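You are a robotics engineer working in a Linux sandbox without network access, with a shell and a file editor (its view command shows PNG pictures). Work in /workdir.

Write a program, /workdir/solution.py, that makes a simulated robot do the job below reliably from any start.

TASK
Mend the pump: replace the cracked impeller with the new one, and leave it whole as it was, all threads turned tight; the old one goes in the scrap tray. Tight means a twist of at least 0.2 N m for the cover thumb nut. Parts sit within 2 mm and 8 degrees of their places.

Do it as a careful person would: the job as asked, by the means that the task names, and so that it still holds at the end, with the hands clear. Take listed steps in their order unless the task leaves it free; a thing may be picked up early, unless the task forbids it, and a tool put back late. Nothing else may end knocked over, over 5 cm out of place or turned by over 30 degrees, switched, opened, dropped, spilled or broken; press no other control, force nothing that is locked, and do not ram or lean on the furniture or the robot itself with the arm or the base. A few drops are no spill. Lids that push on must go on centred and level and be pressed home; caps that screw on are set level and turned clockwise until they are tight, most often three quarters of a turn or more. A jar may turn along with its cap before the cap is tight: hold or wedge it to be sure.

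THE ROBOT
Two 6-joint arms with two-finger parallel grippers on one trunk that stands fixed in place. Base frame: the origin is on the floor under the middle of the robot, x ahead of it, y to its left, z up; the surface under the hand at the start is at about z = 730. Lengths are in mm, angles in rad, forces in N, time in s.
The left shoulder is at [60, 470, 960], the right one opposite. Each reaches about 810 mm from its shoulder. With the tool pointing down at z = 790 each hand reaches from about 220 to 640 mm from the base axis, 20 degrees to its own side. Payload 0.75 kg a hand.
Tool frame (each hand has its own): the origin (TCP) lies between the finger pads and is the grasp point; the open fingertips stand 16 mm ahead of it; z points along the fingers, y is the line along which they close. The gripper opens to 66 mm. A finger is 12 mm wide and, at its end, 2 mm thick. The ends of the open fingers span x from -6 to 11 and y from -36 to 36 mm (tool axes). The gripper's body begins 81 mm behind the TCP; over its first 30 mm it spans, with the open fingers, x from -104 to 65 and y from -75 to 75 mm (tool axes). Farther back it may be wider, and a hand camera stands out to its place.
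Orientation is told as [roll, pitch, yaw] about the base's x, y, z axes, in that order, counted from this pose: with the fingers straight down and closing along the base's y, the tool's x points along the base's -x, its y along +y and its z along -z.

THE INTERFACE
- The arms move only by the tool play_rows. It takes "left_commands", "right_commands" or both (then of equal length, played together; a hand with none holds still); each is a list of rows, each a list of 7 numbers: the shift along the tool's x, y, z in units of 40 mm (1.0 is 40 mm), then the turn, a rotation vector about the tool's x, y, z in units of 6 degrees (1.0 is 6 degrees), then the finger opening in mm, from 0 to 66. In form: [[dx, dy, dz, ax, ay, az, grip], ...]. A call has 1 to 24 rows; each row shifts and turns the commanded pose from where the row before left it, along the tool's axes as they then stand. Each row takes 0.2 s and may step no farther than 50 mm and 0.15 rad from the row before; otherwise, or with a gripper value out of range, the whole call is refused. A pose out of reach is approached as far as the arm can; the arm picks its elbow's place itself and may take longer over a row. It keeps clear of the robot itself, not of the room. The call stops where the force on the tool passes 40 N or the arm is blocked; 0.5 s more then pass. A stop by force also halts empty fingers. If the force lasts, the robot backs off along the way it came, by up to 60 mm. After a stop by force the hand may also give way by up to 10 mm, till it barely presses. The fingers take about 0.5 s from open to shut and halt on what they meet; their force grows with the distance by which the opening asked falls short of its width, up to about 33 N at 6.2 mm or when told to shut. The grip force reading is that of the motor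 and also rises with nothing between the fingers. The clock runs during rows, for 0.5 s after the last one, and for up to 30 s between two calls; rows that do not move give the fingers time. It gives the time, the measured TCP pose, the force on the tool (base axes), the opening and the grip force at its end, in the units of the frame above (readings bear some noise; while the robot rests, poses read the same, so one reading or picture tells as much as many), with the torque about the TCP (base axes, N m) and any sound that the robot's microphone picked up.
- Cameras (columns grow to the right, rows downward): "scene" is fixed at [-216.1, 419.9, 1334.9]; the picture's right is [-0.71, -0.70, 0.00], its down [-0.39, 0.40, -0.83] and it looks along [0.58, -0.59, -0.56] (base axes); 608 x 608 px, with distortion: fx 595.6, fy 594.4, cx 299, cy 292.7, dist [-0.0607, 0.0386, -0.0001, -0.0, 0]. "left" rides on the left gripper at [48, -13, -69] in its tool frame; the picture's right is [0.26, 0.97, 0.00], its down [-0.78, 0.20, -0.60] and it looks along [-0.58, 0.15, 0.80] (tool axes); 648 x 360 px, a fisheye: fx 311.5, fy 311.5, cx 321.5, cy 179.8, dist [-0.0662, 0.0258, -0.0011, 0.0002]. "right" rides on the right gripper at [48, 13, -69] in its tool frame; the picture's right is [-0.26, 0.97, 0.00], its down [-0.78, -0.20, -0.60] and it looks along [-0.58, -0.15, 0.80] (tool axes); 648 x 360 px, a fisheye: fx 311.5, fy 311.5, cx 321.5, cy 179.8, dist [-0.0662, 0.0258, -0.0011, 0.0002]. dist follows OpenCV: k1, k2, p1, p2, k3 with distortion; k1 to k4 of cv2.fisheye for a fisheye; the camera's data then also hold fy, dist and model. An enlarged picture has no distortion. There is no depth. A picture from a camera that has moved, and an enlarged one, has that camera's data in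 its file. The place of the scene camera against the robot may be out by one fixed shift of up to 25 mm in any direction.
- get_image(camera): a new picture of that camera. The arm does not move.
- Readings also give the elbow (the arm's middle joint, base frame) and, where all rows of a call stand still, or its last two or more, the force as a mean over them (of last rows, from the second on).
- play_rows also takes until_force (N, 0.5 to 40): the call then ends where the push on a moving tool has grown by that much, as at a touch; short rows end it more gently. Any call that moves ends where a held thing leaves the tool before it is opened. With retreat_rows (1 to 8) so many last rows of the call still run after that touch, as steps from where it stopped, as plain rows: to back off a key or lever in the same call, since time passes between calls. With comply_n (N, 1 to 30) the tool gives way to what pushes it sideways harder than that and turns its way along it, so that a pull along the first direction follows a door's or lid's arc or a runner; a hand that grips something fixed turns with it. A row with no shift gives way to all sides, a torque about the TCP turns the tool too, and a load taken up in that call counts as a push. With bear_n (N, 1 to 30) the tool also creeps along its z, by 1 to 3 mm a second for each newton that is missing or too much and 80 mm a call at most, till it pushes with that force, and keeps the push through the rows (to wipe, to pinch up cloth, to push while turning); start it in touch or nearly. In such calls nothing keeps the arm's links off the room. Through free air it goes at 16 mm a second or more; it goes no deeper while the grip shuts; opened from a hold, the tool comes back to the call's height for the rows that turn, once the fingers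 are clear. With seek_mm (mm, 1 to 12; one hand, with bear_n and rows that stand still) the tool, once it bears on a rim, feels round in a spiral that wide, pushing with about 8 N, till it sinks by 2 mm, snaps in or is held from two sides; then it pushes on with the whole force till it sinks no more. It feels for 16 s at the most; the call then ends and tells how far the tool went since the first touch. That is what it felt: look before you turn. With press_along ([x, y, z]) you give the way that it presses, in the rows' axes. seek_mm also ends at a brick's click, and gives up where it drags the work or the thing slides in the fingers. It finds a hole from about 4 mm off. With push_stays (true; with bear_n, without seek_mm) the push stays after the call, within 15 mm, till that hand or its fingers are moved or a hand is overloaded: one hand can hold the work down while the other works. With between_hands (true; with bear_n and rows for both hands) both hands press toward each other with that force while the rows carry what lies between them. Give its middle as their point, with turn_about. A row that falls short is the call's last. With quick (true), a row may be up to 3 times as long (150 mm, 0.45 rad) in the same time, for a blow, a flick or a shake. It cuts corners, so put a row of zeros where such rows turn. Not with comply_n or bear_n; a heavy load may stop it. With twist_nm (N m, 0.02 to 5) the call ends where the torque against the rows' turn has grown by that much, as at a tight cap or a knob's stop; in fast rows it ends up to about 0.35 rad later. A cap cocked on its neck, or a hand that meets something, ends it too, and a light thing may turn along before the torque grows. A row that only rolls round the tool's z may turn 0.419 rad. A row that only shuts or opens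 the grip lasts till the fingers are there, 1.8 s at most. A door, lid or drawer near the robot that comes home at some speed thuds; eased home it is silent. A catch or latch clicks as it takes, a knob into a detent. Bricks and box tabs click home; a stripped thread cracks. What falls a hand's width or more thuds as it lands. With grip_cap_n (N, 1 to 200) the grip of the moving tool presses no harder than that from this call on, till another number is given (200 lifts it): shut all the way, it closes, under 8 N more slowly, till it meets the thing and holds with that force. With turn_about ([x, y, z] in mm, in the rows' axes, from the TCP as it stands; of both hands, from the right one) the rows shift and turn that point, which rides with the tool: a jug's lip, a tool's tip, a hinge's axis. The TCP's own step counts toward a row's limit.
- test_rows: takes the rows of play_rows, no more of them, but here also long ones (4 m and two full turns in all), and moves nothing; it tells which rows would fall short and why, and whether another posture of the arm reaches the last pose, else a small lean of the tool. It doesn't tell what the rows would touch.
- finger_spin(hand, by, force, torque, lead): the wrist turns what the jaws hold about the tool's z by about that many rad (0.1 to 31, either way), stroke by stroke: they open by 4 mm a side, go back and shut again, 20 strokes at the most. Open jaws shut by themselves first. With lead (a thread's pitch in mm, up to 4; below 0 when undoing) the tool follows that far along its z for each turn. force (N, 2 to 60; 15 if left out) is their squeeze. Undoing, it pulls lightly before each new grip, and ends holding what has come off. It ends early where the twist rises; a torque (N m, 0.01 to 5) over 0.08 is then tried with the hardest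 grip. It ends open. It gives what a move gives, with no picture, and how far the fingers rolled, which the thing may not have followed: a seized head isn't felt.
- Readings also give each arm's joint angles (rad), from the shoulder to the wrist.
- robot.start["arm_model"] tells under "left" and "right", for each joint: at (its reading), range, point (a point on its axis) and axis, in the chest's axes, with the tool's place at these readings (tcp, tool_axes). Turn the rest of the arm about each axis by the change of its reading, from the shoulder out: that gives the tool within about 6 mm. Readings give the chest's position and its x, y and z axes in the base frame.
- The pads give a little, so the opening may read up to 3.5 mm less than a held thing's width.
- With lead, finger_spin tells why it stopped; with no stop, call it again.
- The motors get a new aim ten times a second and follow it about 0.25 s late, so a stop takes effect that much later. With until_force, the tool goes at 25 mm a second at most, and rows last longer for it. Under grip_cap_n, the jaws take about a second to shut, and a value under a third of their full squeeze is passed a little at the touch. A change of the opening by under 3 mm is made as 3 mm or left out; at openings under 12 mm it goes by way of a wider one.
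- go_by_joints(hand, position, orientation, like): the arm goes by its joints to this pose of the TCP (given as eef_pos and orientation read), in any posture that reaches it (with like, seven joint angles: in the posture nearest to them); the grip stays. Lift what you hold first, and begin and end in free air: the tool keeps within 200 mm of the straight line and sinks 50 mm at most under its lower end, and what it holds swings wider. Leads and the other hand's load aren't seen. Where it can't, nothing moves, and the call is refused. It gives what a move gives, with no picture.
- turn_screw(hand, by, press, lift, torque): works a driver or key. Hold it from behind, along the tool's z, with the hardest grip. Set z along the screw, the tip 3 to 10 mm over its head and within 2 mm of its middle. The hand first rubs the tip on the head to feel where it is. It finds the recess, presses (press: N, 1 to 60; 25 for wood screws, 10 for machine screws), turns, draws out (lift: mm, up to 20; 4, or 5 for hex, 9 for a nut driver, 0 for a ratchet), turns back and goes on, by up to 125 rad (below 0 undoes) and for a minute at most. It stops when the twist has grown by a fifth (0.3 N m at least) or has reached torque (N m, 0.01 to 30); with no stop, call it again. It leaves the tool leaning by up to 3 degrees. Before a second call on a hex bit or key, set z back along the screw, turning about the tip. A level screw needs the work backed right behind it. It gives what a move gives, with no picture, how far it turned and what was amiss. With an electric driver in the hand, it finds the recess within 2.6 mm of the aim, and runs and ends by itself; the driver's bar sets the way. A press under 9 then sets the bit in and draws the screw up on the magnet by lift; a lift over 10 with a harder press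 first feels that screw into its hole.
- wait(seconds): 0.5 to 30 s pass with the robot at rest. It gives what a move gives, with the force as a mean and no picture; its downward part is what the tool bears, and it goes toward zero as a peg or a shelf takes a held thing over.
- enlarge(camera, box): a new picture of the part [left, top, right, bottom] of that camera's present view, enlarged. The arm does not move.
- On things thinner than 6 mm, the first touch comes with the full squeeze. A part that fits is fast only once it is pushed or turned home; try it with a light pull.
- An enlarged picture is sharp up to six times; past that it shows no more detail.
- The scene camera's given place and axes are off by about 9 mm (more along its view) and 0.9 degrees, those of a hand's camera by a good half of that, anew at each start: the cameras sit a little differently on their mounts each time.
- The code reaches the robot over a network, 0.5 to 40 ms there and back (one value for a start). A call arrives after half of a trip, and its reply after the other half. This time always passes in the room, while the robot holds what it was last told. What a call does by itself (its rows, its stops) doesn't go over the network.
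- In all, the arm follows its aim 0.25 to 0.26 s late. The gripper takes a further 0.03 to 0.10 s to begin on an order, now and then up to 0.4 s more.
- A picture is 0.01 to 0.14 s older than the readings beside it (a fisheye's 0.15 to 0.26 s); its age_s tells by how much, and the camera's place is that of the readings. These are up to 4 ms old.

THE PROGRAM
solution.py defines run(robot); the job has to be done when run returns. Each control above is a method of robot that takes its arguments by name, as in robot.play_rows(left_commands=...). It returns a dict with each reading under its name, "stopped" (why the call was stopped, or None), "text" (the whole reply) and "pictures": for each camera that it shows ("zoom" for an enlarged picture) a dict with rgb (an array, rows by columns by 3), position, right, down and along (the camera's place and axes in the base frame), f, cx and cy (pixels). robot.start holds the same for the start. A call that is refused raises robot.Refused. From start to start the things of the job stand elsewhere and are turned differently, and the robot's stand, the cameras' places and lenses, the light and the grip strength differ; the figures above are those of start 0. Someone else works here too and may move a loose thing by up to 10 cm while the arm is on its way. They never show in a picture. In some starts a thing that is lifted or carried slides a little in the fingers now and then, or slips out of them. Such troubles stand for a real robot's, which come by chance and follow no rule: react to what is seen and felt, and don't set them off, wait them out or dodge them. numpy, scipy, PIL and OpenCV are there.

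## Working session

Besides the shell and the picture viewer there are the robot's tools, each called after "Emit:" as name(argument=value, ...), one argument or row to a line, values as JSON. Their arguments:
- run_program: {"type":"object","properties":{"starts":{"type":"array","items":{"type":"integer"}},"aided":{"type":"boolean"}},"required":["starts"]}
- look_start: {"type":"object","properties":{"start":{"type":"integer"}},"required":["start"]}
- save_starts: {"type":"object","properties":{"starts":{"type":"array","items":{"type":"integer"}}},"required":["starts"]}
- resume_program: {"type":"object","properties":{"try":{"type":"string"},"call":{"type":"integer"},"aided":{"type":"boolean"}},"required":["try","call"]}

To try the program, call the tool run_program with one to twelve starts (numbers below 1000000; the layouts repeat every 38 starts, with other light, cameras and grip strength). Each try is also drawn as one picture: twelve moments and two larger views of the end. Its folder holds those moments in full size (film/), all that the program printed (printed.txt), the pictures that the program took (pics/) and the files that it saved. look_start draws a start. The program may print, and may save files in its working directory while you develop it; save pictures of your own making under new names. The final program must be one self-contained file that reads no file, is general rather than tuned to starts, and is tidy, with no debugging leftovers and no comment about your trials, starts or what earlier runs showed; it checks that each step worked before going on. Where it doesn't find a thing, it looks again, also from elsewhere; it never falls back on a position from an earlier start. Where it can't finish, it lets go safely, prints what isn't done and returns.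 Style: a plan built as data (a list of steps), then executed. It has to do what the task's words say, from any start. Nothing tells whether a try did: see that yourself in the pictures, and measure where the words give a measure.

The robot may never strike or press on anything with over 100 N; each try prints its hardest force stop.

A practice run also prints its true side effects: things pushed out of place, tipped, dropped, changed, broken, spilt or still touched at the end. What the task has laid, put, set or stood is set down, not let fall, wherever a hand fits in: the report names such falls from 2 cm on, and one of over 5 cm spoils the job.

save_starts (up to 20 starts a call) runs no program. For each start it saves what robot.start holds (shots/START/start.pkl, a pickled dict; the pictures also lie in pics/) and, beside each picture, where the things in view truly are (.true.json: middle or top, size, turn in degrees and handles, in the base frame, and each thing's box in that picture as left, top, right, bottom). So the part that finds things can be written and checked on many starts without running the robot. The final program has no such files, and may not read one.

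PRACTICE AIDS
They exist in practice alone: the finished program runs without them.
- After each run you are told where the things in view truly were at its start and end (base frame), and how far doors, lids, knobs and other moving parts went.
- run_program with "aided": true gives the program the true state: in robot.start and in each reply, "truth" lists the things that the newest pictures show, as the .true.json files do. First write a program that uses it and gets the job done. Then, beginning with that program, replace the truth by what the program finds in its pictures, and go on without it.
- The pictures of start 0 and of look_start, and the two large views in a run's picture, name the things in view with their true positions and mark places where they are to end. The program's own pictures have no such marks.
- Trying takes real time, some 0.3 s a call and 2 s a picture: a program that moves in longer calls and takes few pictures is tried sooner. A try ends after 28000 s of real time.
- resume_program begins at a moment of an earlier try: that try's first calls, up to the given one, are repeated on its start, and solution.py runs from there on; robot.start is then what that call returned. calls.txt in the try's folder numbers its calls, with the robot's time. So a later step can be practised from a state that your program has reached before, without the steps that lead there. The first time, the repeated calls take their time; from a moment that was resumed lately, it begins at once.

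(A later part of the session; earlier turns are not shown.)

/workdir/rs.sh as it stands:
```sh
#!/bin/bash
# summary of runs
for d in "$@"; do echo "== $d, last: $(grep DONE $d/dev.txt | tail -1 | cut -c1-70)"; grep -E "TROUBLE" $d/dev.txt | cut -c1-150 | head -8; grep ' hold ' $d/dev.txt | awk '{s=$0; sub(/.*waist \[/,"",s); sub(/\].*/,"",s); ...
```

Emit:
run_program(
  starts=[76,81,88,111,99,84,83,105],
)

```text
start 76: the program ran to its end; ended at 709 s after 471 calls; force stops 0; side effects: none; picture: runs/043_start76/film.png
truly, at the start (base frame, mm): new impeller middle [271.0, -202.0, 752.0], turned 128.0 degrees; pump cover middle [350.0, 45.0, 821.0], turned -90.0 degrees; cover thumb nut middle [350.0, 99.0, 822.0], turned -90.0 degrees; cover thumb nut middle [350.0, -9.0, 822.0], turned -90.0 degrees; pump scrap top [340.0, 195.0, 734.0], turned -90.0 degrees; scrap tray middle [340.0, 195.0, 741.0], turned -90.0 degrees; black lead boot middle [425.0, -381.0, 754.0], turned 0.0 degrees; leaflet middle [639.0, 18.0, 856.0], turned -82.0 degrees; black coil lead middle [540.0, -381.0, 752.0]; red lead boot middle [425.0, -443.0, 754.0], turned 0.0 degrees
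truly, at the end (base frame, mm): pump cover middle [350.0, 45.0, 821.0], turned -90.0 degrees; cover thumb nut middle [350.0, 99.0, 822.0], turned 106.0 degrees; cover thumb nut middle [350.0, -9.0, 822.0], turned 134.0 degrees; cracked impeller middle [339.0, 195.0, 756.0], turned -90.0 degrees; pump scrap top [340.0, 195.0, 734.0], turned -90.0 degrees; black lead boot middle [425.0, -381.0, 754.0], turned 0.0 degrees; red lead boot middle [425.0, -443.0, 754.0], turned 0.0 degrees; red lead boot middle [425.0, -505.0, 754.0], turned 0.0 degrees; scrap tray middle [340.0, 195.0, 741.0], turned -90.0 degrees; black coil lead middle [540.0, -381.0, 752.0]; red spark plug lead middle [558.0, -443.0, 750.0]; red spark plug lead middle [558.0, -505.0, 750.0]
The pump is mended.

start 81: the program ran to its end; ended at 885 s after 563 calls; force stops 0; side effects: none; picture: runs/043_start81/film.png
truly, at the start (base frame, mm): new impeller middle [411.0, -136.0, 752.0], turned -131.0 degrees; pump cover middle [450.0, -5.0, 821.0], turned -90.0 degrees; cover thumb nut middle [450.0, 49.0, 822.0], turned -90.0 degrees; cover thumb nut middle [450.0, -59.0, 822.0], turned -90.0 degrees; pump scrap top [440.0, 145.0, 734.0], turned -90.0 degrees; scrap tray middle [440.0, 145.0, 741.0], turned -90.0 degrees
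truly, at the end (base frame, mm): pump cover middle [450.0, -5.0, 821.0], turned -90.0 degrees; cover thumb nut middle [450.0, 49.0, 822.0], turned 74.0 degrees; cover thumb nut middle [450.0, -59.0, 822.0], turned 19.0 degrees; cracked impeller middle [442.0, 142.0, 756.0], turned -105.0 degrees; pump scrap top [440.0, 145.0, 734.0], turned -90.0 degrees; black lead boot middle [525.0, -431.0, 754.0], turned 0.0 degrees; red lead boot middle [525.0, -493.0, 754.0], turned 0.0 degrees; scrap tray middle [440.0, 145.0, 741.0], turned -90.0 degrees
Trying to put the cracked impeller in the scrap tray: stopped in row 5 (left hand): the held thing left the tool; the commanded pose is now the measured one.
The pump is mended.

start 88: the program ran to its end; ended at 737 s after 485 calls; force stops 0; side effects: none; picture: runs/043_start88/film.png
truly, at the start (base frame, mm): new impeller middle [313.0, -19.0, 752.0], turned 4.0 degrees; pump cover middle [350.0, 145.0, 821.0], turned -90.0 degrees; cover thumb nut middle [350.0, 199.0, 822.0], turned -90.0 degrees; cover thumb nut middle [350.0, 91.0, 822.0], turned -90.0 degrees; pump scrap top [340.0, 295.0, 734.0], turned -90.0 degrees; scrap tray middle [340.0, 295.0, 741.0], turned -90.0 degrees; black lead boot middle [425.0, -281.0, 754.0], turned 0.0 degrees; leaflet middle [678.0, 84.0, 856.0], turned -82.0 degrees; black coil lead middle [540.0, -281.0, 752.0]; red lead boot middle [425.0, -343.0, 754.0], turned 0.0 degrees
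truly, at the end (base frame, mm): pump cover middle [351.0, 145.0, 821.0], turned -90.0 degrees; cover thumb nut middle [350.0, 199.0, 822.0], turned 138.0 degrees; cover thumb nut middle [350.0, 91.0, 822.0], turned 92.0 degrees; cracked impeller middle [342.0, 294.0, 756.0], turned -75.0 degrees; pump scrap top [340.0, 295.0, 734.0], turned -90.0 degrees; scrap tray middle [340.0, 295.0, 741.0], turned -90.0 degrees; red lead boot middle [425.0, -405.0, 754.0], turned 0.0 degrees; red lead boot middle [425.0, -343.0, 754.0], turned 0.0 degrees; black lead boot middle [425.0, -281.0, 754.0], turned 0.0 degrees; black coil lead middle [540.0, -281.0, 752.0]; red spark plug lead middle [558.0, -405.0, 750.0]; red spark plug lead middle [558.0, -343.0, 750.0]
Trying to screw the left thumb nut on tight: the left thumb nut doesn't show in the pump.
Trying to screw the left thumb nut on tight: the left thumb nut isn't tight yet.
The pump is mended.

start 111: the program ran to its end; ended at 814 s after 554 calls; force stops 0; side effects: none; picture: runs/043_start111/film.png
truly, at the start (base frame, mm): new impeller middle [327.0, -68.0, 752.0], turned -57.0 degrees; pump cover middle [350.0, 95.0, 821.0], turned -90.0 degrees; cover thumb nut middle [350.0, 149.0, 822.0], turned -90.0 degrees; cover thumb nut middle [350.0, 41.0, 822.0], turned -90.0 degrees; pump scrap top [356.0, 234.0, 734.0], turned -109.0 degrees; scrap tray middle [356.0, 234.0, 741.0], turned -109.0 degrees; leaflet middle [623.0, 44.0, 856.0], turned -72.0 degrees; black lead boot middle [425.0, -331.0, 754.0], turned 0.0 degrees
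truly, at the end (base frame, mm): pump cover middle [350.0, 96.0, 821.0], turned -90.0 degrees; cover thumb nut middle [350.0, 149.0, 822.0], turned 104.0 degrees; cover thumb nut middle [350.0, 41.0, 822.0], turned 66.0 degrees; cracked impeller middle [355.0, 232.0, 756.0], turned -94.0 degrees; pump scrap top [357.0, 233.0, 734.0], turned -109.0 degrees; red lead boot middle [425.0, -393.0, 754.0], turned 0.0 degrees; black lead boot middle [425.0, -331.0, 754.0], turned 0.0 degrees; red lead boot middle [425.0, -455.0, 754.0], turned 0.0 degrees; scrap tray middle [357.0, 233.0, 741.0], turned -109.0 degrees; black coil lead middle [540.0, -331.0, 752.0]; red spark plug lead middle [558.0, -393.0, 750.0]; red spark plug lead middle [558.0, -455.0, 750.0]
Trying to screw the right thumb nut on tight: the right thumb nut isn't tight yet.
Trying to screw the right thumb nut on tight: the right thumb nut isn't tight yet.
Trying to screw the right thumb nut on tight: the right thumb nut isn't tight yet.
The pump is mended.

start 99: the program ran to its end; ended at 709 s after 461 calls; force stops 0; side effects: none; picture: runs/043_start99/film.png
truly, at the start (base frame, mm): new impeller middle [476.0, 199.0, 752.0], turned -74.0 degrees; pump cover middle [350.0, 95.0, 821.0], turned -90.0 degrees; cover thumb nut middle [350.0, 149.0, 822.0], turned -90.0 degrees; cover thumb nut middle [350.0, 41.0, 822.0], turned -90.0 degrees; pump scrap top [353.0, 228.0, 734.0], turned 0.0 degrees; scrap tray middle [353.0, 228.0, 741.0], turned 0.0 degrees; leaflet middle [644.0, 101.0, 856.0], turned -92.0 degrees; black lead boot middle [425.0, -331.0, 754.0], turned 0.0 degrees; black coil lead middle [540.0, -331.0, 752.0]; red lead boot middle [425.0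, -393.0, 754.0], turned 0.0 degrees
truly, at the end (base frame, mm): pump cover middle [350.0, 95.0, 821.0], turned -90.0 degrees; cover thumb nut middle [350.0, 149.0, 822.0], turned 72.0 degrees; cover thumb nut middle [350.0, 41.0, 822.0], turned 77.0 degrees; cracked impeller middle [357.0, 228.0, 756.0], turned -90.0 degrees; pump scrap top [353.0, 228.0, 734.0], turned 0.0 degrees; red lead boot middle [425.0, -393.0, 754.0], turned 0.0 degrees; black lead boot middle [425.0, -331.0, 754.0], turned 0.0 degrees; red lead boot middle [425.0, -455.0, 754.0], turned 0.0 degrees; scrap tray middle [353.0, 228.0, 741.0], turned 0.0 degrees; black coil lead middle [540.0, -331.0, 752.0]; red spark plug lead middle [558.0, -393.0, 750.0]; red spark plug lead middle [558.0, -455.0, 750.0]
The pump is mended.

start 84: the program ran to its end; ended at 1197 s after 758 calls; force stops 0; side effects: none; picture: runs/043_start84/film.png
truly, at the start (base frame, mm): new impeller middle [473.0, -46.0, 752.0], turned -53.0 degrees; pump cover middle [500.0, 95.0, 821.0], turned -90.0 degrees; cover thumb nut middle [500.0, 149.0, 822.0], turned -90.0 degrees; cover thumb nut middle [500.0, 41.0, 822.0], turned -90.0 degrees; pump scrap top [542.0, 236.0, 734.0], turned 84.0 degrees; scrap tray middle [542.0, 236.0, 741.0], turned 84.0 degrees; black lead boot middle [575.0, -331.0, 754.0], turned 0.0 degrees
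truly, at the end (base frame, mm): pump cover middle [499.0, 95.0, 821.0], turned -90.0 degrees; cover thumb nut middle [500.0, 149.0, 822.0], turned 76.0 degrees; cover thumb nut middle [500.0, 41.0, 822.0], turned 43.0 degrees; cracked impeller middle [540.0, 232.0, 756.0], turned -66.0 degrees; pump scrap top [543.0, 235.0, 734.0], turned 84.0 degrees; red lead boot middle [575.0, -393.0, 754.0], turned 0.0 degrees; black lead boot middle [575.0, -331.0, 754.0], turned 0.0 degrees; red lead boot middle [575.0, -455.0, 754.0], turned 0.0 degrees; scrap tray middle [543.0, 235.0, 741.0], turned 84.0 degrees
The pump is mended.

start 83: the program ran to its end; ended at 873 s after 585 calls; force stops 0; side effects: none; picture: runs/043_start83/film.png
truly, at the start (base frame, mm): new impeller middle [315.0, -167.0, 752.0], turned -31.0 degrees; pump cover middle [450.0, -105.0, 821.0], turned -90.0 degrees; cover thumb nut middle [450.0, -51.0, 822.0], turned -90.0 degrees; cover thumb nut middle [450.0, -159.0, 822.0], turned -90.0 degrees; pump scrap top [486.0, 41.0, 734.0], turned -52.0 degrees; scrap tray middle [486.0, 41.0, 741.0], turned -52.0 degrees; black lead boot middle [525.0, -531.0, 754.0], turned 0.0 degrees; leaflet middle [762.0, -165.0, 856.0], turned -97.0 degrees; red lead boot middle [525.0, -593.0, 754.0], turned 0.0 degrees
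truly, at the end (base frame, mm): new impeller middle [450.0, -105.0, 804.0], turned -30.0 degrees; pump cover middle [451.0, -105.0, 821.0], turned -90.0 degrees; cover thumb nut middle [450.0, -51.0, 822.0], turned 166.0 degrees; cover thumb nut middle [450.0, -159.0, 822.0], turned 176.0 degrees; cracked impeller middle [483.0, 42.0, 756.0], turned -52.0 degrees; pump scrap top [486.0, 41.0, 734.0], turned -52.0 degrees; black lead boot middle [525.0, -531.0, 754.0], turned 0.0 degrees; red lead boot middle [525.0, -593.0, 754.0], turned 0.0 degrees
Trying to put the cracked impeller in the scrap tray: the cracked impeller is not where it was.
Trying to screw the right thumb nut on tight: the right thumb nut isn't tight yet.
The pump is mended.

start 105: the program ran to its end; ended at 747 s after 495 calls; force stops 0; side effects: none; picture: runs/043_start105/film.png
truly, at the start (base frame, mm): new impeller middle [423.0, -75.0, 752.0], turned 169.0 degrees; pump cover middle [450.0, 145.0, 821.0], turned -90.0 degrees; cover thumb nut middle [450.0, 199.0, 822.0], turned -90.0 degrees; cover thumb nut middle [450.0, 91.0, 822.0], turned -90.0 degrees; pump scrap top [440.0, 295.0, 734.0], turned -90.0 degrees; scrap tray middle [440.0, 295.0, 741.0], turned -90.0 degrees; black lead boot middle [525.0, -281.0, 754.0], turned 0.0 degrees; leaflet middle [693.0, 98.0, 856.0], turned -96.0 degrees; red lead boot middle [525.0, -343.0, 754.0], turned 0.0 degrees
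truly, at the end (base frame, mm): pump cover middle [450.0, 145.0, 821.0], turned -89.0 degrees; cover thumb nut middle [450.0, 199.0, 822.0], turned 136.0 degrees; cover thumb nut middle [450.0, 91.0, 822.0], turned 71.0 degrees; cracked impeller middle [440.0, 292.0, 756.0], turned -75.0 degrees; pump scrap top [440.0, 295.0, 734.0], turned -90.0 degrees; scrap tray middle [440.0, 295.0, 741.0], turned -90.0 degrees; red lead boot middle [525.0, -405.0, 754.0], turned 0.0 degrees; red lead boot middle [525.0, -343.0, 754.0], turned 0.0 degrees
The pump is mended.
```

```bash
cd /workdir; ./rs.sh runs/043_* | cut -c1-170; for s in 111 88 83; do echo == $s; grep -E "screw -|screw 0\.[0-4]|TROUBLE|seated .* nut|clearance" runs/043_start$s/dev.txt | awk -F'[][ ]' '$2>380' | sed -E 's/F=\[[^]]*\] M=\[[^]]*\]//; s/lag=.*//' | cut -c1-110 | tail -75; done
```

```text
== runs/043_start105, last: [495 746s] DONE move the hands clear cpu 22.45
sinks: 7
[269 425s] l seated new impeller [-0.04  0.06  0.49 -0.05 -0.22  0.83] OK 0.59/206
[308 471s] l seated cover [-0.18 -0.28 -0.4  -0.23  0.42  0.72] OK 0.90/207
[338 508s] l seated left thumb nut [-0.09  0.31 -0.6  -0.16  0.04  0.04] OK 0.89/126
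[393 596s] l seated left thumb nut [-0.08 -0.11 -0.22 -0.02 -0.01 -0.04] OK 0.84/125
[429 643s] l seated right thumb nut [ 0.01  0.04 -0.15 -0.01 -0.04  0.02] OK 0.85/126
[494 743s] l seated right thumb nut [-0.01 -0.06 -0.45  0.11 -0.1  -0.03] OK 0.90/128
== runs/043_start111, last: [554 814s] DONE move the hands clear cpu 28.15
[469 719s] TROUBLE screw the right thumb nut on tight the right thumb nut isn't tight yet
[509 762s] TROUBLE screw the right thumb nut on tight the right thumb nut isn't tight yet
[535 789s] TROUBLE screw the right thumb nut on tight the right thumb nut isn't tight yet
[160 288s] r hold cover 0.88/181 waist [ 2.8 -0.1 14.7] change [-0.4 -6.5  0.3] (343.0,90.3,832.3 y0.1 t4.1)  open 29.4
[165 295s] r hold cover 0.90/191 waist [ 3.4 -0.  14.8] change [ 0.1  1.  -0.7] (355.3,-146.9,754.5 y90.6 t1.0)  open 29.4
[214 358s] l hold new impeller 0.88/237 waist [ 6.2  0.  14.3] change [ 0.2 -0.5 -0. ] (318.3,-76.1,844.9 y32.0 t0.5)  open 15.4
[218 363s] l hold new impeller 0.87/234 waist [ 6.3  0.1 14.1] change [ 0.2  0.  -0.1] (344.2,89.9,826.9 y60.1 t0.3)  open 15.4
sinks: 8
[232 382s] l seated new impeller [-0.04 -0.3   0.33 -0.74 -0.12 -0.25] OK 0.73/195
[271 433s] r seated cover [ 0.05  0.03  0.05  0.11  0.42 -0.  ] OK 0.98/143
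[303 477s] l seated left thumb nut [ 0.09 -0.12 -0.   -0.05 -0.13  0.09] OK 0.92/124
[356 561s] l seated left thumb nut [-0.04 -0.1   0.21  0.01 -0.17  0.07] OK 0.74/126
[405 623s] l seated right thumb nut [-0.05  0.1  -0.31 -0.08 -0.02 -0.1 ] OK 0.85/129
[469 719s] l seated right thumb nut [-0.16 -0.02  0.46 -0.13  0.03 -0.  ] OK 0.93/126
[509 762s] l seated right thumb nut [-0.    0.11 -0.12 -0.09 -0.01  0.2 ] OK 0.95/127
[535 789s] l seated right thumb nut [-0.06  0.08 -0.29 -0.05  0.17  0.03] OK 0.90/129
[553 811s] l seated right thumb nut [-0.04  0.03 -0.34 -0.02 -0.04  0.1 ] OK 0.90/127
== runs/043_start76, last: [471 709s] DONE move the hands clear cpu 24.66
sinks: 6
[236 380s] r seated new impeller [-0.1   0.07  0.3  -0.21  0.08  0.16] OK 0.62/185
[279 431s] r seated cover [-0.22 -0.28  0.17 -0.    0.26  0.09] OK 0.95/137
[312 474s] l seated left thumb nut [-0.15 -0.05  0.27 -0.    0.13  0.04] OK 0.97/130
[375 569s] l seated left thumb nut [-0.07  0.14 -0.35 -0.03  0.02  0.04] OK 0.83/131
[406 608s] r seated right thumb nut [-0.35  0.06 -0.89 -0.09 -0.24  0.07] OK 0.93/127
[470 703s] r seated right thumb nut [-0.02  0.17  0.1   0.01  0.06  0.06] OK 0.85/130
== runs/043_start81, last: [563 885s] DONE move the hands clear cpu 70.48
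[199 334s] TROUBLE put the cracked impeller in the scrap tray stopped in row 5 (left hand): the held thing left the tool; the commanded pose is now th
[143 258s] r hold right thumb nut 0.89/118 waist [-1.5 -0.3 13.5] change [ 0.  -0.2  1. ] (451.3,-52.6,851.6 y-0.9 t0.3)  open 24.1
[265 466s] r hold new impeller 0.84/218 waist [ 4.1 -0.1 13.5] change [ 0.1 -0.5  0.3] (409.4,-142.1,840.6 y17.3 t1.6)  open 15.6
[270 471s] r hold new impeller 0.85/237 waist [ 4.2 -0.1 13.7] change [-0.2  0.2  0.1] (450.9,-2.0,821.4 y-0.2 t0.5)  open 15.6
[311 525s] r hold cover 0.95/197 waist [ 3.3 -0.  13.3] change [-0.1  0.1  0. ] (412.7,-245.7,839.3 y-59.4 t1.9)  open 29.1
[315 530s] r hold cover 0.95/171 waist [ 3.6 -0.  13.3] change [ 0.2 -0.2 -0.1] (497.1,-49.9,840.2 y-0.0 t1.1)  open 29.1
[320 535s] r hold cover 0.94/177 waist [ 3.5 -0.  13.3] change [0. 0. 0.] (456.8,2.8,851.2 y0.0 t1.5)  open 29.1
[331 549s] r hold cover 0.95/176 waist [ 3.6 -0.1 13.4] change [-0.1 -0.5 -0.2] (451.2,-3.6,826.8 y0.0 t0.5)  open 29.1
sinks: 16
[298 509s] r seated new impeller [-0.11  0.15  0.38 -0.03 -0.06  0.44] OK 0.75/197
[342 563s] r seated cover [-0.07  0.01  0.14 -0.26  0.04 -0.25] OK 0.93/166
[372 603s] l seated left thumb nut [-0.03  0.07 -0.17 -0.2  -0.07  0.02] OK 0.79/133
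[433 700s] l seated left thumb nut [-0.05 -0.09  0.16  0.09  0.02 -0.03] OK 0.71/127
[494 776s] r seated right thumb nut [-0.08  0.09 -0.04  0.21 -0.18  0.  ] OK 0.98/131
[561 878s] r seated right thumb nut [-0.08 -0.06  0.23  0.04 -0.1   0.16] OK 0.75/130
== runs/043_start83, last: [585 874s] DONE move the hands clear cpu 43.81
[233 376s] TROUBLE put the cracked impeller in the scrap tray the cracked impeller is not where it was
[560 844s] TROUBLE screw the right thumb nut on tight the right thumb nut isn't tight yet
[221 358s] r hold cracked impeller 0.87/214 waist [ 3.3 -0.1 13.9] change [ 0.2 -0.7  1.1] (336.6,0.1,753.5 y29.0 t1.0)  open 16.4
[262 434s] l hold cracked impeller 0.89/162 waist [ 2.9  0.4 15.1] change [-0.  -0.2  0.3] (345.5,-66.3,833.2 y35.2 t2.7)  open 10.8
[266 438s] l hold cracked impeller 0.86/175 waist [ 2.8  0.6 15.5] change [ 0.1  0.1 -0.1] (364.9,2.4,857.4 y45.1 t19.5)  open 10.8
[270 444s] l hold cracked impeller 0.90/178 waist [ 2.7  0.7 15.8] change [ 0.   0.2 -0.1] (480.9,41.9,766.1 y38.2 t0.6)  open 10.8
[299 482s] r hold new impeller 0.84/229 waist [ 2.5 -0.3 14. ] change [-0.1  0.1  0.2] (446.8,-102.2,822.1 y-0.0 t0.4)  open 16.1
sinks: 13
[313 501s] r seated new impeller [-0.2  -0.15  0.43  0.14 -0.12 -0.01] OK 0.67/230
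[351 546s] r seated cover [ 0.29  0.31 -0.1  -0.03  0.39 -0.07] OK 0.91/164
[393 597s] r seated left thumb nut [ 0.19 -0.15  0.11 -0.2  -0.09  0.16] OK 0.97/129
[454 693s] r seated left thumb nut [-0.13 -0.11  0.12  0.06 -0.04 -0.14] OK 0.94/130
[495 745s] r seated right thumb nut [-0.04  0.03 -0.61  0.01 -0.16  0.  ] OK 0.97/130
[560 844s] r seated right thumb nut [ 0.1   0.24  0.4  -0.06  0.17 -0.06] OK 0.91/126
[584 870s] r seated right thumb nut [ 0.05  0.04 -0.02 -0.02  0.11 -0.02] OK 0.94/130
== runs/043_start84, last: [758 1197s] DONE move the hands clear cpu 31.96
sinks: 5
[401 647s] l seated new impeller [-0.09 -0.14  0.4  -0.34 -0.07 -1.16] OK 0.65/200
[432 683s] l seated cover [-0.18  0.03  0.25  0.26  0.23  0.04] OK 0.89/177
[468 725s] l seated left thumb nut [ 0.04 -0.07  0.11 -0.12 -0.01  0.11] OK 0.99/126
[532 822s] l seated left thumb nut [ 0.    0.03 -0.24  0.11  0.05  0.11] OK 0.83/126
[570 871s] l seated right thumb nut [ 0.04 -0.11  0.05  0.18  0.18 -0.13] OK 0.89/134
[757 1193s] l seated right thumb nut [ 0.11 -0.14 -0.17  0.09  0.05 -0.02] OK 0.87/133
== runs/043_start88, last: [485 737s] DONE move the hands clear cpu 30.01
[301 462s] TROUBLE screw the left thumb nut on tight the left thumb nut doesn't show in the pump
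[363 560s] TROUBLE screw the left thumb nut on tight the left thumb nut isn't tight yet
[69 132s] l hold left thumb nut 0.83/113 waist [-0.5  0.1 18.2] change [ 1.2 10.9  1. ] (404.3,22.1,748.9 y-31.8 t10.9)  open 24.1
[415 628s] l hold right thumb nut 0.85/118 waist [ 3.5  0.  13.3] change [-0.1  0.5  0.1] (348.5,90.4,838.4 y-150.2 t0.3)  open 24.1
sinks: 6
[218 358s] l seated new impeller [ 0.23  0.28  0.47 -0.19 -0.05  0.2 ] OK 0.72/215
[252 398s] l seated cover [-0.    0.07  0.15  0.16  0.07  0.11] OK 0.91/149
[295 454s] l seated left thumb nut [ 0.06  0.15 -0.31  0.01  0.04  0.06] OK 0.90/124
[363 560s] l seated left thumb nut [ 0.14 -0.22  0.33 -0.07 -0.01 -0.03] OK 0.78/127
[393 596s] l seated left thumb nut [-0.07 -0.17 -0.03  0.06 -0.07  0.05] OK 0.68/130
[424 639s] l seated right thumb nut [ 0.1  -0.02 -0.11 -0.01 -0.03 -0.04] OK 0.84/131
[484 734s] l seated right thumb nut [ 0.15  0.21  0.21  0.02  0.04 -0.16] OK 0.97/128
== runs/043_start99, last: [461 709s] DONE move the hands clear cpu 19.41
[207 348s] l hold new impeller 0.86/200 waist [ 2.7  0.1 13.7] change [ 0.  -0.1  0.1] (475.5,203.4,840.4 y14.1 t1.8)  open 15.8
[212 355s] l hold new impeller 0.85/189 waist [ 2.7  0.  13.6] change [ 0. -0.  0.] (351.8,98.6,825.6 y119.9 t0.3)  open 15.8
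sinks: 4
[228 376s] l seated new impeller [-0.33 -0.09  0.58  0.07  0.27  0.13] OK 0.74/229
[266 423s] r seated cover [-0.05 -0.03  0.17 -0.05  0.4   0.09] OK 0.99/132
[299 468s] l seated left thumb nut [-0.01  0.07 -0.46 -0.05 -0.01  0.19] OK 0.97/128
[367 571s] l seated left thumb nut [-0.08 -0.04 -0.42 -0.09  0.05 -0.09] OK 0.89/126
[397 607s] l seated right thumb nut [-0.06  0.12 -0.32  0.13  0.02  0.08] OK 0.93/127
[460 706s] l seated right thumb nut [ 0.03 -0.11 -0.45 -0.07  0.07 -0.05] OK 0.95/127
== 111
[405 623s] l seated right thumb nut [-0.05  0.1  -0.31 -0.08 -0.02 -0.1 ] OK 0.85/129 arm [ 0.  0. -0.  0. -0.
[415 640s] clearance 6.05
[420 651s] clearance 8.71
[426 662s] clearance 5.0
[431 672s] clearance 4.52
[435 680s] clearance 4.1
[439 689s] clearance 2.93
[445 698s] screw 0.45 0.07   open=24.8 ff=33.1 
[446 698s] screw 0.39 0.03   open=24.8 ff=32.9 
[447 699s] screw 0.33 0.06   open=24.8 ff=32.3 
[448 700s] screw 0.28 0.07   open=24.8 ff=33.2 
[449 700s] screw 0.22 0.03   open=24.8 ff=33.1 
[450 701s] screw 0.17 0.02   open=24.8 ff=32.6 
[451 702s] screw 0.11 -0.01   open=24.8 ff=32.3 
[452 703s] screw 0.06 -0.04   open=24.8 ff=32.8 
[453 703s] screw -0.0 -0.01   open=24.8 ff=32.9 
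[454 704s] screw -0.06 0.04   open=24.8 ff=33.0 
[455 705s] screw -0.11 0.05   open=24.8 ff=32.8 
[456 705s] screw -0.17 0.07   open=24.8 ff=32.9 
[457 706s] screw -0.22 0.03   open=24.8 ff=32.9 
[458 707s] clearance 4.9
[461 713s] screw -0.28 0.08   open=24.3 ff=32.9 
[462 713s] screw -0.33 0.04   open=24.3 ff=32.9 
[463 714s] screw -0.39 0.05   open=24.3 ff=32.8 
[464 715s] screw -0.45 0.03   open=24.3 ff=33.0 
[465 716s] screw -0.5 0.05   open=24.3 ff=32.9 
[469 719s] l seated right thumb nut [-0.16 -0.02  0.46 -0.13  0.03 -0.  ] OK 0.93/126 arm [-0.  0.  0. -0.  0.
[469 719s] TROUBLE screw the right thumb nut on tight the right thumb nut isn't tight yet
[485 740s] screw 0.41 0.06   open=24.8 ff=32.8 
[486 741s] screw 0.35 0.03   open=24.8 ff=33.6 
[487 742s] screw 0.29 0.02   open=24.8 ff=32.7 
[488 742s] screw 0.24 0.03   open=24.8 ff=32.6 
[489 743s] screw 0.18 0.06   open=24.8 ff=33.2 
[490 744s] screw 0.13 0.03   open=24.8 ff=33.1 
[491 744s] screw 0.07 0.03   open=24.8 ff=32.4 
[492 745s] screw 0.02 0.04   open=24.8 ff=32.5 
[493 746s] screw -0.04 0.04   open=24.8 ff=33.0 
[494 747s] screw -0.09 0.01   open=24.8 ff=33.1 
[495 747s] screw -0.15 0.04   open=24.8 ff=33.1 
[496 748s] screw -0.21 0.04   open=24.8 ff=33.1 
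[497 749s] screw -0.26 0.03   open=24.8 ff=32.7 
[498 750s] screw -0.32 0.02   open=24.8 ff=33.1 
[499 750s] screw -0.37 0.0   open=24.8 ff=32.8 
[500 751s] screw -0.43 0.03   open=24.8 ff=32.8 
[501 752s] clearance 3.42
[504 757s] screw -0.48 0.04   open=24.3 ff=33.1 
[505 758s] screw -0.54 0.05   open=24.3 ff=33.2 
[509 762s] l seated right thumb nut [-0.    0.11 -0.12 -0.09 -0.01  0.2 ] OK 0.95/127 arm [-0. -0. -0. -0.  0.
[509 762s] TROUBLE screw the right thumb nut on tight the right thumb nut isn't tight yet
[525 781s] screw -0.18 0.03   open=24.6 ff=33.1 
[526 782s] screw -0.23 0.01   open=24.6 ff=32.5 
[527 782s] screw -0.29 0.04   open=24.8 ff=32.9 
[528 783s] screw -0.35 0.04   open=24.8 ff=32.8 
[529 784s] screw -0.4 0.06   open=24.6 ff=33.2 
[530 785s] screw -0.46 0.01   open=24.6 ff=32.8 
[531 785s] screw -0.51 0.05   open=24.6 ff=33.2 
[535 789s] l seated right thumb nut [-0.06  0.08 -0.29 -0.05  0.17  0.03] OK 0.90/129 arm [-0.  0. -0.  0.  0.
[535 789s] TROUBLE screw the right thumb nut on tight the right thumb nut isn't tight yet
[546 805s] screw -0.35 0.05   open=24.3 ff=33.5 
[547 806s] screw -0.4 0.2   open=24.3 ff=33.8 
[548 807s] screw -0.46 0.45   open=24.6 ff=33.4 
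[549 808s] screw -0.48 0.32   open=24.8 ff=32.7 
[553 811s] l seated right thumb nut [-0.04  0.03 -0.34 -0.02 -0.04  0.1 ] OK 0.90/127 arm [ 0.  0. -0.  0.  0.
== 88
[381 586s] screw -0.06 0.0   open=24.4 ff=32.7 
[382 587s] screw -0.11 0.02   open=24.4 ff=32.4 
[383 588s] screw -0.17 0.05   open=24.4 ff=32.9 
[384 588s] screw -0.22 0.03   open=24.4 ff=32.4 
[385 589s] screw -0.28 0.03   open=24.4 ff=32.5 
[386 590s] screw -0.34 0.13   open=24.4 ff=32.4 
[387 591s] screw -0.39 0.3   open=24.1 ff=31.6 
[388 591s] screw -0.42 0.4   open=24.4 ff=31.5 
[389 592s] screw -0.44 0.46   open=24.6 ff=33.0 
[393 596s] l seated left thumb nut [-0.07 -0.17 -0.03  0.06 -0.07  0.05] OK 0.68/130 arm [-0.  0.  0.  0.  0. 
[424 639s] l seated right thumb nut [ 0.1  -0.02 -0.11 -0.01 -0.03 -0.04] OK 0.84/131 arm [-0.  0.  0. -0. -0.
[435 657s] clearance 6.0
[439 666s] clearance 5.74
[443 675s] clearance 5.73
[447 685s] clearance 6.74
[453 696s] clearance 6.32
[457 706s] clearance 5.8
[462 713s] screw 0.45 0.04   open=24.4 ff=32.7 
[463 714s] screw 0.39 0.04   open=24.4 ff=32.6 
[464 714s] screw 0.33 0.02   open=24.4 ff=32.9 
[465 715s] screw 0.28 -0.03   open=24.4 ff=32.6 
[466 716s] screw 0.22 0.0   open=24.1 ff=33.3 
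[467 716s] screw 0.17 0.0   open=24.1 ff=32.6 
[468 717s] screw 0.11 0.03   open=24.1 ff=32.6 
[469 718s] screw 0.06 -0.02   open=24.1 ff=32.9 
[470 719s] screw -0.0 0.03   open=24.1 ff=33.0 
[471 719s] screw -0.06 0.05   open=24.1 ff=32.7 
[472 720s] screw -0.11 -0.04   open=24.1 ff=33.6 
[473 721s] screw -0.17 0.06   open=24.1 ff=32.9 
[474 722s] screw -0.22 0.22   open=24.1 ff=33.1 
[475 723s] clearance 5.56
[478 729s] screw -0.28 0.22   open=24.4 ff=31.3 
[479 730s] screw -0.33 0.57   open=24.4 ff=31.7 
[480 730s] screw -0.36 0.4   open=24.8 ff=32.4 
[484 734s] l seated right thumb nut [ 0.15  0.21  0.21  0.02  0.04 -0.16] OK 0.97/128 arm [-0.  0.  0. -0.  0.
== 83
[393 597s] r seated left thumb nut [ 0.19 -0.15  0.11 -0.2  -0.09  0.16] OK 0.97/129 arm [-0.  0.  0.  0. -0. 
[403 614s] clearance 9.03
[410 627s] clearance 5.63
[414 636s] clearance 3.99
[419 647s] clearance 5.09
[427 661s] clearance 4.6
[434 674s] clearance 5.0
[439 681s] screw 0.45 0.05   open=24.2 ff=32.6 
[440 682s] screw 0.39 0.01   open=24.2 ff=32.8 
[441 682s] screw 0.33 0.02   open=24.2 ff=32.4 
[442 683s] screw 0.28 -0.02   open=24.2 ff=33.0 
[443 684s] screw 0.22 0.03   open=24.2 ff=33.3 
[444 685s] screw 0.17 0.01   open=24.2 ff=32.4 
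[445 685s] screw 0.11 0.01   open=24.2 ff=33.0 
[446 686s] screw 0.06 0.01   open=24.2 ff=32.4 
[447 687s] screw -0.0 0.01   open=24.2 ff=32.8 
[448 688s] screw -0.06 0.2   open=24.2 ff=32.5 
[449 688s] screw -0.11 0.43   open=24.5 ff=32.5 
[450 689s] screw -0.14 0.31   open=24.5 ff=32.9 
[454 693s] r seated left thumb nut [-0.13 -0.11  0.12  0.06 -0.04 -0.14] OK 0.94/130 arm [-0. -0.  0.  0.  0. 
[495 745s] r seated right thumb nut [-0.04  0.03 -0.61  0.01 -0.16  0.  ] OK 0.97/130 arm [ 0.  0. -0.  0. -0.
[505 761s] clearance 8.05
[512 774s] clearance 5.65
[516 783s] clearance 4.82
[521 793s] clearance 3.91
[526 804s] clearance 4.52
[530 813s] clearance 4.05
[535 820s] screw 0.45 0.05   open=24.2 ff=32.6 
[536 821s] screw 0.39 0.06   open=24.2 ff=33.4 
[537 822s] screw 0.33 0.05   open=24.2 ff=33.3 
[538 822s] screw 0.28 0.04   open=24.2 ff=33.1 
[539 823s] screw 0.22 0.01   open=24.2 ff=33.3 
[540 824s] screw 0.17 0.06   open=24.2 ff=32.9 
[541 825s] screw 0.11 -0.04   open=24.2 ff=33.3 
[542 825s] screw 0.06 0.06   open=24.2 ff=33.1 
[543 826s] screw -0.0 0.01   open=24.2 ff=33.1 
[544 827s] screw -0.06 -0.01   open=24.2 ff=33.1 
[545 828s] screw -0.11 0.01   open=24.2 ff=33.5 
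[546 828s] screw -0.17 0.07   open=24.2 ff=33.1 
[547 829s] screw -0.22 0.08   open=24.2 ff=32.4 
[548 830s] clearance 2.92
[552 837s] screw -0.28 -0.01   open=24.8 ff=33.1 
[553 838s] screw -0.33 0.03   open=24.8 ff=33.2 
[554 839s] screw -0.39 0.05   open=24.8 ff=33.4 
[555 839s] screw -0.45 0.03   open=24.8 ff=33.1 
[556 840s] screw -0.5 0.06   open=24.8 ff=33.0 
[560 844s] r seated right thumb nut [ 0.1   0.24  0.4  -0.06  0.17 -0.06] OK 0.91/126 arm [-0. -0.  0. -0.  0.
[560 844s] TROUBLE screw the right thumb nut on tight the right thumb nut isn't tight yet
[571 860s] screw 0.35 0.07   open=24.5 ff=32.9 
[572 860s] screw 0.29 0.03   open=24.5 ff=33.1 
[573 861s] screw 0.24 0.0   open=24.5 ff=33.2 
[574 862s] screw 0.18 0.02   open=24.5 ff=33.4 
[575 863s] screw 0.13 -0.02   open=24.5 ff=32.4 
[576 863s] screw 0.07 0.08   open=24.5 ff=33.0 
[577 864s] screw 0.01 0.05   open=24.5 ff=33.3 
[578 865s] screw -0.04 0.32   open=24.5 ff=33.2 
[579 866s] screw -0.07 0.43   open=24.8 ff=32.6 
[580 867s] screw -0.09 0.25   open=24.8 ff=32.8 
[584 870s] r seated right thumb nut [ 0.05  0.04 -0.02 -0.02  0.11 -0.02] OK 0.94/130 arm [-0.  0.  0.  0.  0.
```

```bash
cd /workdir; awk -F'[][ ]' '$2>=290 && $2<=320' runs/043_start88/dev.txt | cut -c1-190; echo; awk -F'[][ ]' '$2>=205 && $2<=285' runs/043_start83/dev.txt | grep -v " no " | cut -c1-210
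```

```text
[290 448s]   sink [ 0.29 -0.41  8.57 -0.37 -0.19  0.28]  F=[0.9, -2.0, 2.9] M=[0.12, 0.13, 0.0] open=24.4 ff=32.8 lag=[ -5.  10.  10.   4.  -5. -10.]
[291 450s]   lower [ 0.47  0.27  6.47 -0.18  0.05  0.1 ]  F=[1.4, 2.1, 14.8] M=[0.21, 0.28, 0.07] open=24.4 ff=33.2 lag=[  2.  10.  18.   7. -21. -15.]
[295 454s] l pump OK 0.90/402 arm [ 0.1 -0.  -0.2  0.1 -0.   0.1]  
[295 454s] l seated left thumb nut [ 0.06  0.15 -0.31  0.01  0.04  0.06] OK 0.90/124 arm [ 0.  0. -0. -0. -0. -0.] (348.2,198.3,820.7 y-149.9 t0.0) 
[298 460s] l pump OK 0.82/294 arm [-0.3 -0.  -0.5  0.2 -0.2  0.1]  
[301 462s] l pump no 0.56/300 arm [ 0.3  0.   0.1  0.1 -0.1 -0. ]  
[301 462s] TROUBLE screw the left thumb nut on tight the left thumb nut doesn't show in the pump
[306 473s] l pump OK 0.77/437 arm [ 0.1 -0.1 -0.6  0.1  0.1 -0. ]  
[306 473s] l spot left thumb nut [348. 198. 815.] OK 0.96/110 arm [ 0. -0. -0. -0. -0.  0.] (347.4,198.6,821.2 y-149.2 t2.8) 
[306 473s] l spot left thumb nut [348. 198. 820.] OK 0.96/110 arm [ 0. -0. -0. -0. -0.  0.] (347.2,198.8,821.6 y-149.2 t3.1) 
[306 473s] l spot left thumb nut [348. 198. 826.] OK 0.96/110 arm [ 0. -0. -0. -0. -0.  0.] (347.6,198.4,820.8 y-149.2 t2.6) 
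[306 473s] l spot left thumb nut [455. 258. 730.] no 1.00/5 arm [-0.  0.  0.  0.  0. -0.] (479.4,258.1,730.0 y-150.0 t0.0) 
[306 473s] l spot left thumb nut [283. 130. 730.] no 0.57/23 arm [ 0. -0. -0. -0.  0.  0.] (296.0,117.0,730.0 y-149.6 t0.0) 
[306 473s] l spot left thumb nut [297.  84. 730.] no 0.48/42 arm [ 0.  0. -0.  0.  0.  0.] (304.9,81.2,730.0 y-150.2 t0.0) 
[306 473s] l spot left thumb nut [295.  28. 730.] no 1.00/2 arm [-0. -0. -0. -0.  0.  0.] (309.2,22.5,730.0 y-149.9 t0.0) 
[306 473s] l spot left thumb nut [315.  89. 743.] no 0.68/38 arm [-0.  0. -0.  0.  0. -0.] (315.5,102.1,758.2 y147.2 t96.9) 
[306 473s] l spot left thumb nut [312. 209. 743.] no 0.43/77 arm [-0.  0.  0.  0. -0.  0.] (307.9,211.0,742.9 y-134.5 t90.0) 
[306 473s] l spot left thumb nut [382. 194. 743.] no 0.61/54 arm [-0.  0.  0.  0.  0. -0.] (388.6,190.8,742.9 y60.9 t90.0) 
[306 473s] l spot left thumb nut [339. 266. 743.] no 0.64/43 arm [-0. -0.  0. -0.  0.  0.] (336.6,274.9,742.9 y137.1 t90.0) 
[306 473s] l spot left thumb nut [455. 258. 744.] no 0.22/22 arm [-0.  0.  0.  0.  0. -0.] (474.7,253.2,744.0 y-150.0 t180.0) 
[306 473s] l spot left thumb nut [283. 130. 744.] no 0.68/17 arm [-0.  0. -0.  0.  0.  0.] (295.8,123.4,744.0 y-150.2 t180.0) 
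[306 473s] l spot left thumb nut [297.  84. 744.] no 0.45/57 arm [-0. -0.  0. -0.  0.  0.] (305.5,81.3,744.0 y-150.1 t180.0) 
[306 473s] l spot left thumb nut [295.  28. 744.] no 1.00/2 arm [-0. -0. -0. -0.  0.  0.] (310.5,21.5,744.0 y-150.0 t180.0) 
[309 478s] l pump OK 0.76/367 arm [ 0.1 -0.2 -0.2 -0.   0.1 -0. ]  
[309 478s] l spot left thumb nut [347. 199. 821.] OK 0.92/111 arm [-0. -0. -0. -0.  0. -0.] (348.6,197.5,819.5 y-149.3 t3.0) 
[309 478s] l spot left thumb nut [348. 198. 815.] OK 0.92/111 arm [-0.  0.  0.  0.  0. -0.] (348.7,197.4,819.2 y-150.0 t3.2) 
[309 478s] l spot left thumb nut [348. 198. 820.] OK 0.92/109 arm [-0. -0. -0. -0.  0. -0.] (348.6,197.6,819.5 y-150.1 t2.9) 
[309 478s] l spot left thumb nut [348. 198. 826.] OK 0.92/112 arm [ 0. -0. -0. -0.  0.  0.] (348.5,197.6,819.8 y-150.0 t3.0) 
[309 478s] l spot left thumb nut [343. 217. 730.] no 0.13/87 arm [-0. -0.  0. -0. -0.  0.] (340.6,228.3,730.0 y-149.5 t0.0) 
[309 478s] l spot left thumb nut [329. 241. 730.] no 0.24/73 arm [-0.  0. -0. -0.  0. -0.] (331.9,228.4,730.0 y-149.8 t0.0) 
[309 478s] l spot left thumb nut [325. 217. 730.] no 0.29/80 arm [-0.  0. -0. -0.  0.  0.] (325.0,203.1,730.0 y-149.9 t0.0) 
[309 478s] l spot left thumb nut [361. 241. 730.] no 0.34/80 arm [-0. -0. -0. -0.  0.  0.] (357.4,228.2,730.0 y-149.9 t0.0) 
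[309 478s] l spot left thumb nut [368. 188. 815.] no 0.12/99 arm [ 0. -0.  0. -0. -0. -0.] (381.7,187.0,815.0 y-149.7 t0.0) 
[309 478s] l spot left thumb nut [385. 212. 743.] no 0.47/30 arm [-0. -0. -0. -0.  0. -0.] (380.8,203.7,742.9 y-93.1 t90.0) 
[309 478s] l spot left thumb nut [303. 196. 743.] no 0.68/29 arm [ 0. -0. -0. -0. -0. -0.] (299.0,200.8,742.9 y43.4 t90.0) 
[309 478s] l spot left thumb nut [393. 257. 743.] no 0.26/52 arm [ 0. -0. -0. -0. -0. -0.] (390.3,250.7,742.9 y-62.0 t90.0) 
[309 478s] l spot left thumb nut [363. 252. 743.] OK 0.62/67 arm [ 0.  0.  0.  0. -0.  0.] (353.1,259.0,742.6 y-89.8 t94.2) 
[309 478s] l spot left thumb nut [343. 217. 744.] no 0.12/108 arm [-0. -0.  0. -0.  0. -0.] (343.3,228.2,744.0 y-149.6 t180.0) 
[309 478s] l spot left thumb nut [329. 241. 744.] no 0.20/98 arm [-0. -0. -0. -0.  0. -0.] (332.6,228.3,744.0 y-149.5 t180.0) 
[309 478s] l spot left thumb nut [325. 217. 744.] no 0.20/94 arm [-0.  0. -0. -0.  0.  0.] (323.4,202.8,744.0 y-149.7 t180.0) 
[309 478s] l spot left thumb nut [361. 241. 744.] no 0.26/101 arm [ 0. -0. -0. -0.  0.  0.] (356.3,232.9,744.0 y-150.1 t180.0) 
[309 478s] l spot left thumb nut [368. 188. 829.] no 0.29/126 arm [-0. -0. -0. -0.  0.  0.] (365.2,201.5,829.0 y-150.1 t180.0) 
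[312 488s] l pump OK 0.75/357 arm [-0.5  0.6  0.2  0.2 -0.3  0.1]  
[315 490s] l pump OK 0.73/385 arm [ 0.   0.3  0.2  0.3 -0.   0.1]  
[316 492s]    settled 0 [-0.46 -0.54 -0.92] [-0.03 -0.05 -0.19]
[317 493s] grip left thumb nut F=[1.2, -3.4, 0.8] M=[0.07, 0.19, -0.04] open=24.1 ff=32.9 lag=[ -5. -11.   7.   1.  -6. -10.]
[318 496s] screw 3.91 0.03  F=[0.8, -1.8, -1.4] M=[0.17, 0.11, 0.03] open=24.1 ff=32.9 lag=[ -6. -12.   8.   4.  -8. -25.]
[319 498s] clearance 6.84
[320 501s]    settled 0 [ 0.11  1.01 -0.64] [ 0.27 -0.01 -0.27]

[205 339s] r pump OK 0.84/767 arm [-0.5  0.7  0.2  0.   0.1 -0. ]  
[208 342s] r pump OK 0.87/731 arm [-0.3  0.1 -0.   0.1  0.1  0. ]  
[211 346s]    settled 2 [0.29 0.79 0.77] [ 0.41 -0.31 -0.1 ]
[212 347s] grip cracked impeller F=[-1.3, -2.0, 0.3] M=[0.15, -0.12, 0.02] open=16.1 ff=33.3 lag=[ -1. -14.  10.  -1.  -8.   1.]
[216 352s] r hold cracked impeller 0.81/212 waist [ 2.8 -0.1 11.4] change [-0.1 -0.8 -1.9] (443.9,-108.9,841.6 y2.0 t0.7)  open 16.4
[216 352s] r pump OK 0.91/475 arm [ 0.   0.1  0.4  0.   0.1 -0. ]  
[216 352s] choose cracked impeller 5.34 ('right', '(336.1,0.4,730.0 y30.0 t0.0)', 'leans', array([0.1, 0.1]))
[221 358s] r hold cracked impeller 0.87/214 waist [ 3.3 -0.1 13.9] change [ 0.2 -0.7  1.1] (336.6,0.1,753.5 y29.0 t1.0)  open 16.4
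[221 358s] r pump OK 0.72/372 arm [-0.2  1.8 -0.7 -0.2 -0.1 -0.1]  
[223 362s] down cracked impeller 1.38 F=[-4.8, -6.9, 6.6] M=[-0.21, 0.2, 0.05] open=16.4 ff=32.7 lag=[ -1.   8.   2.  13. -12.  -2.]
[227 365s] r pump OK 0.87/448 arm [-0.   0.2 -0.5 -0.1  0.1 -0. ]  
[227 365s] r resight cracked impeller OK 0.84/263 arm [-0.   0.   0.1  0.   0.   0. ] (339.7,1.2,730.1 y30.4 t0.0) 
[227 365s] choose cracked impeller 6.18 ('left', '(482.8,54.7,734.0 y52.9 t0.0)', 'leans', array([0.24, 0.24]))
[233 376s] l pump OK 0.82/220 arm [ 2.2 -0.7 -1.1  0.1 -0.  -0. ]  
[233 376s] TROUBLE put the cracked impeller in the scrap tray the cracked impeller is not where it was
[241 396s] r pump OK 0.88/532 arm [ 0.1 -0.2 -0.2  0.1  0.   0. ]  
[241 396s] r spot cracked impeller [353. -76. 730.] OK 0.64/162 arm [-0. -0. -0. -0.  0.  0.] (348.6,-75.1,730.0 y34.9 t0.0) 
[241 396s] r spot cracked impeller [380. -82. 767.] OK 0.70/199 arm [ 0.  0.  0.  0. -0. -0.] (378.0,-69.5,765.2 y-178.8 t111.1) 
[244 406s] r pump OK 0.86/537 arm [-0.3  0.2 -0.5 -0.2  0.4 -0.1]  
[244 406s] r spot cracked impeller [349. -75. 730.] OK 0.81/216 arm [-0.  0.  0.  0.  0.  0.] (348.0,-74.9,730.0 y34.8 t0.0) 
[244 406s] r spot cracked impeller [351. -71. 730.] OK 0.81/216 arm [-0.  0.  0.  0.  0.  0.] (348.0,-74.9,730.0 y34.8 t0.0) 
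[244 406s] choose cracked impeller 11.79 ('left', '(482.8,54.7,734.0 y52.9 t0.0)', 'leans', array([0.36, 0.36]))
[249 418s] l pump OK 0.81/394 arm [-0.5  0.1  1.   0.3 -0.  -0.1]  
[249 418s] l resight cracked impeller OK 0.81/196 arm [ 0.1 -0.   0.1 -0.  -0.   0. ] (347.4,-74.8,730.1 y34.8 t0.1) 
[252 421s] l pump OK 0.80/303 arm [-0.2 -0.3  0.2  0.1 -0.   0. ]  
[252 421s] l resight cracked impeller OK 0.81/227 arm [ 0.1  0.   0.2 -0.1 -0.1  0. ] (347.1,-74.7,730.2 y34.9 t0.1) 
[257 428s]    settled 4 [-0.6  -0.65 -1.14] [-0.5  -0.26 -0.14]
[258 429s] grip cracked impeller F=[0.9, -3.1, 0.6] M=[-0.1, -0.04, 0.01] open=10.8 ff=33.4 lag=[-1. -2. -0. -0.  0.  3.]
[262 434s] l hold cracked impeller 0.89/162 waist [ 2.9  0.4 15.1] change [-0.  -0.2  0.3] (345.5,-66.3,833.2 y35.2 t2.7)  open 10.8
[262 434s] l pump OK 0.83/331 arm [-0.3  0.1 -0.2 -0.1  0.1  0.1]  
[262 434s] choose cracked impeller 4.98 ('left', '(482.8,54.7,734.0 y37.9 t0.0)', 'leans', array([0.34, 0.35]))
[266 438s] l hold cracked impeller 0.86/175 waist [ 2.8  0.6 15.5] change [ 0.1  0.1 -0.1] (364.9,2.4,857.4 y45.1 t19.5)  open 10.8
[266 438s] l pump OK 0.89/149 arm [ 0.   0.2  0.1 -0.1  0.  -0. ]  
[266 438s] l resight scrap tray OK 0.68/93 arm [ 0.2 -0.2 -0.2 -0.   0.  -0.2] (493.2,43.1,730.0 y-51.3 t0.1) 
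[266 438s] l spot scrap tray [485.  55. 730.] OK 0.95/82 arm [ 0.  0.  0.  0. -0.  0.] (479.8,43.9,730.0 y38.2 t0.0) 
[266 438s] choose cracked impeller 5.03 ('left', '(479.8,43.9,734.0 y38.2 t0.0)', 'leans', array([0.35, 0.35]))
[270 444s] l hold cracked impeller 0.90/178 waist [ 2.7  0.7 15.8] change [ 0.   0.2 -0.1] (480.9,41.9,766.1 y38.2 t0.6)  open 10.8
[270 444s] l pump OK 0.81/216 arm [ 1.2  1.8  0.2 -0.5 -0.   0.1]  
[270 444s] l still scrap tray OK 0.88/130 arm [ 0.1 -0.   0.3  0.1 -0.1 -0. ] (481.3,44.7,730.1 y38.0 t0.0) 
[272 447s] down cracked impeller -0.39 F=[-5.9, 5.8, 5.4] M=[0.3, 0.16, 0.01] open=10.8 ff=32.9 lag=[ -2.  18.  -5. -11.  -6.  10.]
[276 451s] l pump OK 0.86/120 arm [0.1 0.1 0.  0.  0.  0.1]  
[276 451s] l resight cracked impeller OK 0.90/260 arm [ 0.1 -0.   0.6  0.1 -0.1 -0. ] (479.1,44.8,734.2 y38.5 t0.0) 
[276 451s] DONE put the cracked impeller in the scrap tray cpu 35.32
[276 451s] choose new impeller 9.21 ('right', '(446.1,-104.6,782.0 y0.0 t0.0)', 'leans', array([0., 0.]))
[282 461s] r pump OK 0.79/217 arm [ 0.9  0.2  0.4 -0.1  0.3  0. ]  
[282 461s] r resight new impeller OK 0.86/265 arm [-0.   0.1  0.2  0.  -0.   0. ] (309.4,-167.3,730.1 y-0.9 t0.1) 
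[285 464s] r pump OK 0.89/112 arm [ 0.3  0.1  0.4 -0.   0.2  0. ]  
[285 464s] r resight new impeller OK 0.83/268 arm [-0.1  0.   0.2  0.  -0.1 -0. ] (309.2,-167.4,730.2 y-1.0 t0.1) 
```

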